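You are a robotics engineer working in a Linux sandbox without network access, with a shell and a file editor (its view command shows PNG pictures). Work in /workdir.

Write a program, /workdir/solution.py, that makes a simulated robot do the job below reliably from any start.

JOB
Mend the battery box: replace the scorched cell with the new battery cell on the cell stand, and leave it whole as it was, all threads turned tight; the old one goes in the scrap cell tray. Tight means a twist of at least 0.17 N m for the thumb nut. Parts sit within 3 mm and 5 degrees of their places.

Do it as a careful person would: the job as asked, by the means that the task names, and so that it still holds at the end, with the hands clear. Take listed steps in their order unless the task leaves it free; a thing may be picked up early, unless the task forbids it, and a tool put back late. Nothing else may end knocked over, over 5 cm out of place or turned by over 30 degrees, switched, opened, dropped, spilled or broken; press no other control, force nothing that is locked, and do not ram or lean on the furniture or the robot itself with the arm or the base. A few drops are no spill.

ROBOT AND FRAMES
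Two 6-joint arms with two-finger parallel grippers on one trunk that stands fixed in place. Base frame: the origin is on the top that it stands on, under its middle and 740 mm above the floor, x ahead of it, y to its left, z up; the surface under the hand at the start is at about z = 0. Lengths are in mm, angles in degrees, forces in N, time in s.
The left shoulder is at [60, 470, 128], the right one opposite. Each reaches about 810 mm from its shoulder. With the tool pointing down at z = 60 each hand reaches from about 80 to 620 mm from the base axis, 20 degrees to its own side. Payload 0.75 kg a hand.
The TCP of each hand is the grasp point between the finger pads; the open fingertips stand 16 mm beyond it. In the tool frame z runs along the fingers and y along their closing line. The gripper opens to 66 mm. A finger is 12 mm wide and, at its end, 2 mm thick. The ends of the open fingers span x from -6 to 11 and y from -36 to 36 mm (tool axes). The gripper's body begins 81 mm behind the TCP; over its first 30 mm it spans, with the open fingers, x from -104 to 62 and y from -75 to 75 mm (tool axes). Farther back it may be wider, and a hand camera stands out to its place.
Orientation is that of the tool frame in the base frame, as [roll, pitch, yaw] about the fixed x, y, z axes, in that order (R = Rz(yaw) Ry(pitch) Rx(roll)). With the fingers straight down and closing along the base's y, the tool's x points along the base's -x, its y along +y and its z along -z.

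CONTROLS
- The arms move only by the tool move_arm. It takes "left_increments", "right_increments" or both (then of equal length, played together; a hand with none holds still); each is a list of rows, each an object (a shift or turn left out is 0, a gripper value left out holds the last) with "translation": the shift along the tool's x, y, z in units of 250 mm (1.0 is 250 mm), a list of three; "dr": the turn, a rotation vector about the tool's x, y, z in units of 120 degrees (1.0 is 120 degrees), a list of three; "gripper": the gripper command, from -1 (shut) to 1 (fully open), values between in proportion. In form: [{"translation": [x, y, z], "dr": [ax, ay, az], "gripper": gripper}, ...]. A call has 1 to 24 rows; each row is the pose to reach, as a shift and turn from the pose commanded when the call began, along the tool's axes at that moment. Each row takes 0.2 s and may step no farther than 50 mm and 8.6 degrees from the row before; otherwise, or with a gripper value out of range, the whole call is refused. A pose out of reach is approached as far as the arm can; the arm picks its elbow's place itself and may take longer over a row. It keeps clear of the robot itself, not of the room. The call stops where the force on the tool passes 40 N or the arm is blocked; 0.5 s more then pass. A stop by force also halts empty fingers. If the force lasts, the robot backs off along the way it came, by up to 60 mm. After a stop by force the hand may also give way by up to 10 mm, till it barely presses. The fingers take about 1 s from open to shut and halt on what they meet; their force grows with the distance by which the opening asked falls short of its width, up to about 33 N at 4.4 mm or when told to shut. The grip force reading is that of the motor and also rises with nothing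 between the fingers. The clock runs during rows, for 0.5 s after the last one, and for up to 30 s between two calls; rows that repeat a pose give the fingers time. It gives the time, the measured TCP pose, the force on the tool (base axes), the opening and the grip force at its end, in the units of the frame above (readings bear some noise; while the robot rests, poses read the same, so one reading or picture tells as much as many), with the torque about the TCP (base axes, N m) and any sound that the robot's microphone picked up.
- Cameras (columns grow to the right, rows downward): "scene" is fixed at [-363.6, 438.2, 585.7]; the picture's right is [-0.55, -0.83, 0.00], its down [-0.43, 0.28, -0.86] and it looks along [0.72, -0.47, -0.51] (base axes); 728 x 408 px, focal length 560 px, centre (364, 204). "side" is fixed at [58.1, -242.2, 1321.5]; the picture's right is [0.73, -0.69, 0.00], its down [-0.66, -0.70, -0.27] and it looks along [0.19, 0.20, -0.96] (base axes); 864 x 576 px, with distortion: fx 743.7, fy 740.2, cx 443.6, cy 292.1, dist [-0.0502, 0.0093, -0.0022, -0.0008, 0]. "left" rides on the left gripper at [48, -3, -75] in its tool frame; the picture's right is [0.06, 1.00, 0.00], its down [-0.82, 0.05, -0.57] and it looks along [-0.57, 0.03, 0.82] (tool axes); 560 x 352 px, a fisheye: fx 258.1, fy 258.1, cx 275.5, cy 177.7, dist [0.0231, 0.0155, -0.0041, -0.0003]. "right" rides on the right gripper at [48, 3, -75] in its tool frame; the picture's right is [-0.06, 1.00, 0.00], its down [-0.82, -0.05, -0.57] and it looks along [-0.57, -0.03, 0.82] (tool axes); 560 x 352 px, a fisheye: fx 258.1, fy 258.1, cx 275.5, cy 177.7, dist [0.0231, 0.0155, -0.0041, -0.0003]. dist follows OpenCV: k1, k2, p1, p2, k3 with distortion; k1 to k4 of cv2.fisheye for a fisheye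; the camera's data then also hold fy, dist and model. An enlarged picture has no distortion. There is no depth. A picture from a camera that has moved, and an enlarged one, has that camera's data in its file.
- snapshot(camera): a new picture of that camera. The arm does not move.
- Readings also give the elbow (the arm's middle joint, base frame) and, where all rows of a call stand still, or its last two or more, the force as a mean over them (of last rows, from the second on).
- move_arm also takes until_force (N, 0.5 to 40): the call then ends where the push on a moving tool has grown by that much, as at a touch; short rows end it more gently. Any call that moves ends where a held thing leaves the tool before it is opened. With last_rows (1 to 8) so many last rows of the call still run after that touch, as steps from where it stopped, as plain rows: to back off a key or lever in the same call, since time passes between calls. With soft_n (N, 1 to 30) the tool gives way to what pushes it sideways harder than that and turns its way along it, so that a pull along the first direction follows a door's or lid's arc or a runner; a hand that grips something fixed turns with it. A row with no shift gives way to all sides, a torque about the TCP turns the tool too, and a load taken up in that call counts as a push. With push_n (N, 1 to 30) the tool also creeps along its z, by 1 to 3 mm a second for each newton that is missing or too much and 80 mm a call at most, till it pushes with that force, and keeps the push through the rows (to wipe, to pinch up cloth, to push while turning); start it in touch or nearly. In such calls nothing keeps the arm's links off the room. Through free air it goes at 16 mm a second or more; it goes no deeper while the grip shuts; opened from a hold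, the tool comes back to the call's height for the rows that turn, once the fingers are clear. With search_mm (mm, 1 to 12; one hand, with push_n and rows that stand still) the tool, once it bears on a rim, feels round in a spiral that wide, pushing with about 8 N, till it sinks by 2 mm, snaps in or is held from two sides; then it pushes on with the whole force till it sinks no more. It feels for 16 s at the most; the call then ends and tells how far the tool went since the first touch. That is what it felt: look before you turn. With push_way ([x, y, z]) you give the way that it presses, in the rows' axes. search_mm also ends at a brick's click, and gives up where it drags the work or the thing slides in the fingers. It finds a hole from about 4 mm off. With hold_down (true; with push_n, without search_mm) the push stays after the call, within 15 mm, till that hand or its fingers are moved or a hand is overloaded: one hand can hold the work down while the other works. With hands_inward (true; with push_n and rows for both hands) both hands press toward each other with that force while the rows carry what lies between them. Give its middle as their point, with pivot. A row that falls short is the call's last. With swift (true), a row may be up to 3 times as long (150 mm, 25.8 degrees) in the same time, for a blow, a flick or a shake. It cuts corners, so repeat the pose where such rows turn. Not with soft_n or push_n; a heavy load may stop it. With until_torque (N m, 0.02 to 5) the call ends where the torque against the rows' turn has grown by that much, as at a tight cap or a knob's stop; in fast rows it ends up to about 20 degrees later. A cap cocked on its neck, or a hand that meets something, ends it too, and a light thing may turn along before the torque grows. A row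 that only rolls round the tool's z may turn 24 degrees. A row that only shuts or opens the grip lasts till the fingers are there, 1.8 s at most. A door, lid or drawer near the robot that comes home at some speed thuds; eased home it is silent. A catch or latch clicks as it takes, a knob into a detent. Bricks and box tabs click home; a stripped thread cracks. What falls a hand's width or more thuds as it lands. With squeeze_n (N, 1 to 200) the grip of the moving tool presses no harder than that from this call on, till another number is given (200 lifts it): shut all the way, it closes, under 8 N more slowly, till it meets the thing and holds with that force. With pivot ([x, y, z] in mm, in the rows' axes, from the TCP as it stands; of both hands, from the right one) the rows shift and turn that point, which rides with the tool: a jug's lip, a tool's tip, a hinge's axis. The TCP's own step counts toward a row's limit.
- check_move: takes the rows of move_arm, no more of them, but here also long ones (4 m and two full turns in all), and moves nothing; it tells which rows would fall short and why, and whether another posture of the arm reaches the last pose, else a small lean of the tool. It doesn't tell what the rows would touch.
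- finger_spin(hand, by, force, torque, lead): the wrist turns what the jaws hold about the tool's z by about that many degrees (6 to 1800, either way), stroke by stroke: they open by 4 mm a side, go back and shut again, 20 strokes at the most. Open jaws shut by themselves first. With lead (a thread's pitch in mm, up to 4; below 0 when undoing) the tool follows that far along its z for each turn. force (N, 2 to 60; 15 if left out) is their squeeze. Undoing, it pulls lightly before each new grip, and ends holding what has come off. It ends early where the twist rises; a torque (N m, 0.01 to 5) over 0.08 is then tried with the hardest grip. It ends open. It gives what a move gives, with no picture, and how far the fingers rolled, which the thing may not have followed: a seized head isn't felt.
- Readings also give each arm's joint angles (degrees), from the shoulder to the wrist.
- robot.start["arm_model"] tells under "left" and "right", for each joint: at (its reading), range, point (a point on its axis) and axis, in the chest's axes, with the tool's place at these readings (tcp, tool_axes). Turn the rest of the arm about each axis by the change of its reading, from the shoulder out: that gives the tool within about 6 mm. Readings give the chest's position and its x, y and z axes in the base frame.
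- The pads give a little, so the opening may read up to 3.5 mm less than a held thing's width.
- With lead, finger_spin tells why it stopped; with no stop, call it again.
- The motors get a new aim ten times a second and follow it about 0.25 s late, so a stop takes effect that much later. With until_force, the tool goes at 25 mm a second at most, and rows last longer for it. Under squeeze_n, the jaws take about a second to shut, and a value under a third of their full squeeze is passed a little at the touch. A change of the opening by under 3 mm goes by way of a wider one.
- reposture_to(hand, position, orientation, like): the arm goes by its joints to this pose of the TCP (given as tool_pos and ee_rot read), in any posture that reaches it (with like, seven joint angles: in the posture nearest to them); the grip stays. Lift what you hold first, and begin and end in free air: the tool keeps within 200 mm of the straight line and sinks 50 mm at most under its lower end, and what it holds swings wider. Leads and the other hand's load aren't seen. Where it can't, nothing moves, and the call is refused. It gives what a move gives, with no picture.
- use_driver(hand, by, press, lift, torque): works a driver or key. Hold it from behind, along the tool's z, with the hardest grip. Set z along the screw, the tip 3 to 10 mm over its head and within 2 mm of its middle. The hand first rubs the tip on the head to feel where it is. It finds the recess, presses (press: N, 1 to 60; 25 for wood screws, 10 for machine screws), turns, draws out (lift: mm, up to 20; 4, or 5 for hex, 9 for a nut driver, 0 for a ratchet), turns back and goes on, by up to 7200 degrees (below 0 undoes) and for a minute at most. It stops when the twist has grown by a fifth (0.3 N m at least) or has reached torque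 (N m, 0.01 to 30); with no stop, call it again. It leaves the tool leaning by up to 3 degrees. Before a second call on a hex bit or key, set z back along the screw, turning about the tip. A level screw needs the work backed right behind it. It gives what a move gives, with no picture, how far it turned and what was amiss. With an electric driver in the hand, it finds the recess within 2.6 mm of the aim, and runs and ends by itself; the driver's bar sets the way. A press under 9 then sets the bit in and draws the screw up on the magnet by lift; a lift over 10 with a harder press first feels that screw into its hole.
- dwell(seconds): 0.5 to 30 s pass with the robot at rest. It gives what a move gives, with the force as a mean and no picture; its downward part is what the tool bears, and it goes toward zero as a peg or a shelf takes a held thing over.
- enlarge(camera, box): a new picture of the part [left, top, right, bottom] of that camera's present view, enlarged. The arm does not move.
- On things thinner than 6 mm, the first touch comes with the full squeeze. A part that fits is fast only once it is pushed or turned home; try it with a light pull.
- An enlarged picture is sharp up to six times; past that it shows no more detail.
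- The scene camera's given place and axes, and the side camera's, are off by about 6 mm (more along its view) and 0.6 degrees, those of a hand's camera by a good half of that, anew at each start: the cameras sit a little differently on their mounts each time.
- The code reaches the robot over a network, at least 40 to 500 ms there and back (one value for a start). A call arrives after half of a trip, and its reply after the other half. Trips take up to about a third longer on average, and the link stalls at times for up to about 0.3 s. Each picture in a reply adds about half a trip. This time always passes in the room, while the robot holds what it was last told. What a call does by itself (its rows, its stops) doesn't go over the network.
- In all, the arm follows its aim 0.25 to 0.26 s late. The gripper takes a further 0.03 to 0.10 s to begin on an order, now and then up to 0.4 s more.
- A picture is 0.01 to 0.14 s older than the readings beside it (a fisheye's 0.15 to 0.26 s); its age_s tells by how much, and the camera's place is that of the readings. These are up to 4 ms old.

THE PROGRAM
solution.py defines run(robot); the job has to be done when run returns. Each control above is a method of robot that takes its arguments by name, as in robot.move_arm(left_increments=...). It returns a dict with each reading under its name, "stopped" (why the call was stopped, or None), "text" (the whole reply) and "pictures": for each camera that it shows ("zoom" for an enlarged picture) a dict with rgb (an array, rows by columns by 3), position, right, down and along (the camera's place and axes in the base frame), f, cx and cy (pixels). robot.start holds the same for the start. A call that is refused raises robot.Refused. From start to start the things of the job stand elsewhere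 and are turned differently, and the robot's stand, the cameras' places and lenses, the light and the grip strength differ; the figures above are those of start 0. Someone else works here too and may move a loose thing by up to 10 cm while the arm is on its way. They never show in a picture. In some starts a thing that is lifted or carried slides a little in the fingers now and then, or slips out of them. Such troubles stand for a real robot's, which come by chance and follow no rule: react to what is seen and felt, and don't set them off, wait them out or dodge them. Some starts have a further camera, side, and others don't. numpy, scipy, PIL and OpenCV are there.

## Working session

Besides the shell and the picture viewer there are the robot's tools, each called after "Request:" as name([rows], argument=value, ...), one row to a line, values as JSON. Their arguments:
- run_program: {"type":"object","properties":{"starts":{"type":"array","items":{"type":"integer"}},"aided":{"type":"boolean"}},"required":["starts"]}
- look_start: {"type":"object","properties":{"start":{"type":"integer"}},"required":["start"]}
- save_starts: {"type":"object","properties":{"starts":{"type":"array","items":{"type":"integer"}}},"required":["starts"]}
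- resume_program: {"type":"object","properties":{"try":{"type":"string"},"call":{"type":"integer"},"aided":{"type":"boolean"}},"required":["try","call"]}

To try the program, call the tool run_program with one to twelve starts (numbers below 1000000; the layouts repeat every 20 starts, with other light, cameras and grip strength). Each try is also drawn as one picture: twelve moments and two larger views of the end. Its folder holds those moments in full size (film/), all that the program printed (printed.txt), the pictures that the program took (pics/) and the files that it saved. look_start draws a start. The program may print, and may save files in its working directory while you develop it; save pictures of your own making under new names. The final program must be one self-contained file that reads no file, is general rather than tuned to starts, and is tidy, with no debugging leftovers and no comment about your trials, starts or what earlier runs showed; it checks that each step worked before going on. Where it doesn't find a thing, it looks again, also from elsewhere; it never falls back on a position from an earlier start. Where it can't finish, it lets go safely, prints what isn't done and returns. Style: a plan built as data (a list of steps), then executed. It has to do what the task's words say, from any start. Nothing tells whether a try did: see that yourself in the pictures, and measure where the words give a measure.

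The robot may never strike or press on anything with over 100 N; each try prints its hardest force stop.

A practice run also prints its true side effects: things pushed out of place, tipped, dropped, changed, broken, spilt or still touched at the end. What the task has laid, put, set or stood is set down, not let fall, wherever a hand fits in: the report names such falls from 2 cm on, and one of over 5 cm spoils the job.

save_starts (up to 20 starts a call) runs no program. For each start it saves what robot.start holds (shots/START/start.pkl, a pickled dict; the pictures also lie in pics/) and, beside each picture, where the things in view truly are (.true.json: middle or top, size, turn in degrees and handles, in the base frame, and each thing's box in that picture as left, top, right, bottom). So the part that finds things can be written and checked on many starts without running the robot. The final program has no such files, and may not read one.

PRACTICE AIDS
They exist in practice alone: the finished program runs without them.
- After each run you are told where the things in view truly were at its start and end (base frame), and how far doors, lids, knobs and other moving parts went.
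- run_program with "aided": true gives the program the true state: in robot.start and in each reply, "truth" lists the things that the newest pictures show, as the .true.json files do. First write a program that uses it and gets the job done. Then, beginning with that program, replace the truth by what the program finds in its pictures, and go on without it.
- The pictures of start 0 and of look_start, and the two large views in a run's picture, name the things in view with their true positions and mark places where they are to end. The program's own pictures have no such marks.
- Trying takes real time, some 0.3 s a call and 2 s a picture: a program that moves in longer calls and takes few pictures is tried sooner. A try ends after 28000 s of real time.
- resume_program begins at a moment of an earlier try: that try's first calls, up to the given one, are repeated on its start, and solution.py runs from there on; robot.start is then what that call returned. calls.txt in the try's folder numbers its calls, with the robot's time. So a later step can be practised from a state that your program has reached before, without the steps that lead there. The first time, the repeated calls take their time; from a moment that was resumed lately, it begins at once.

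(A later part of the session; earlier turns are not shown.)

View /workdir/v/a.png

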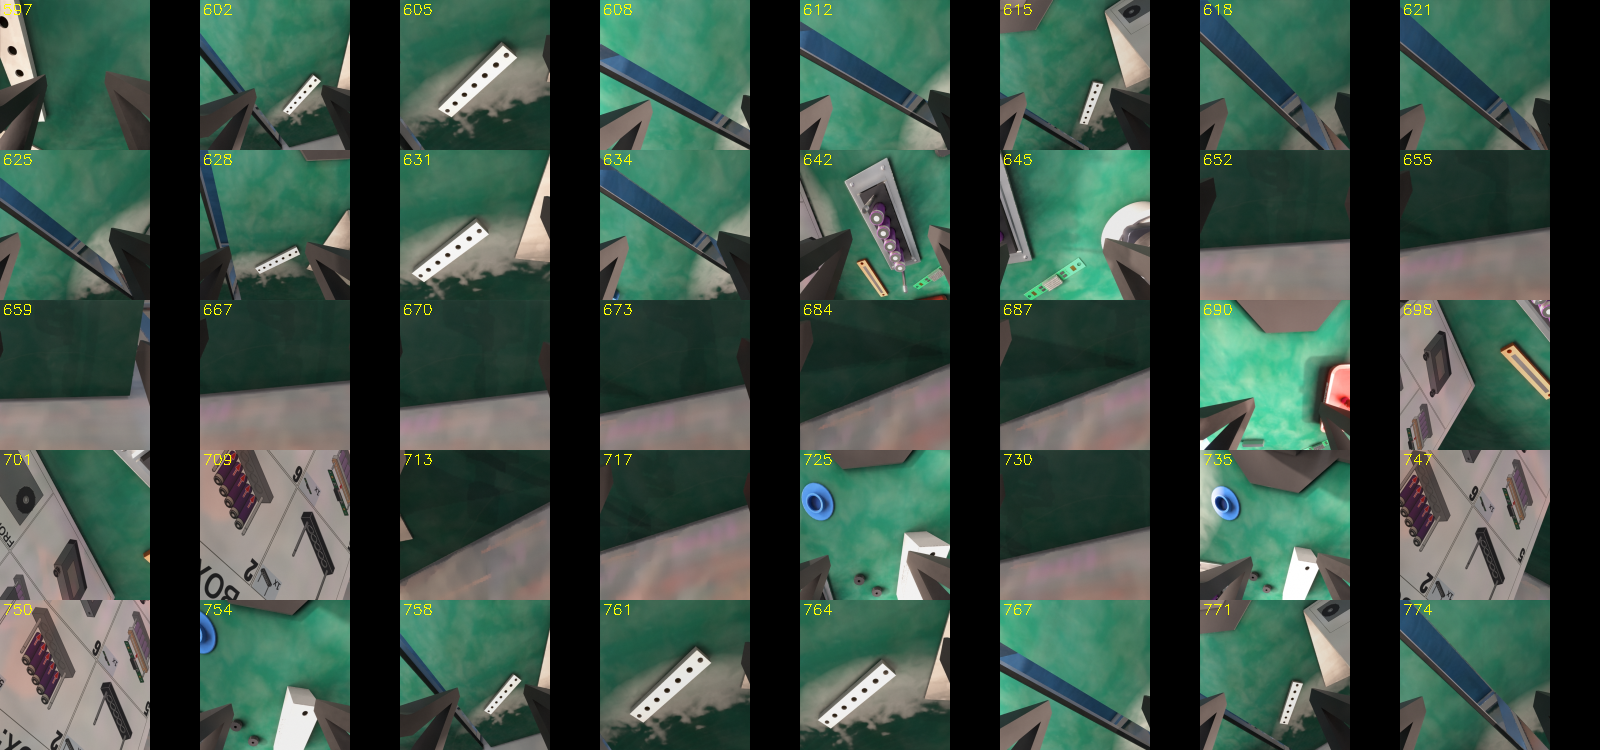

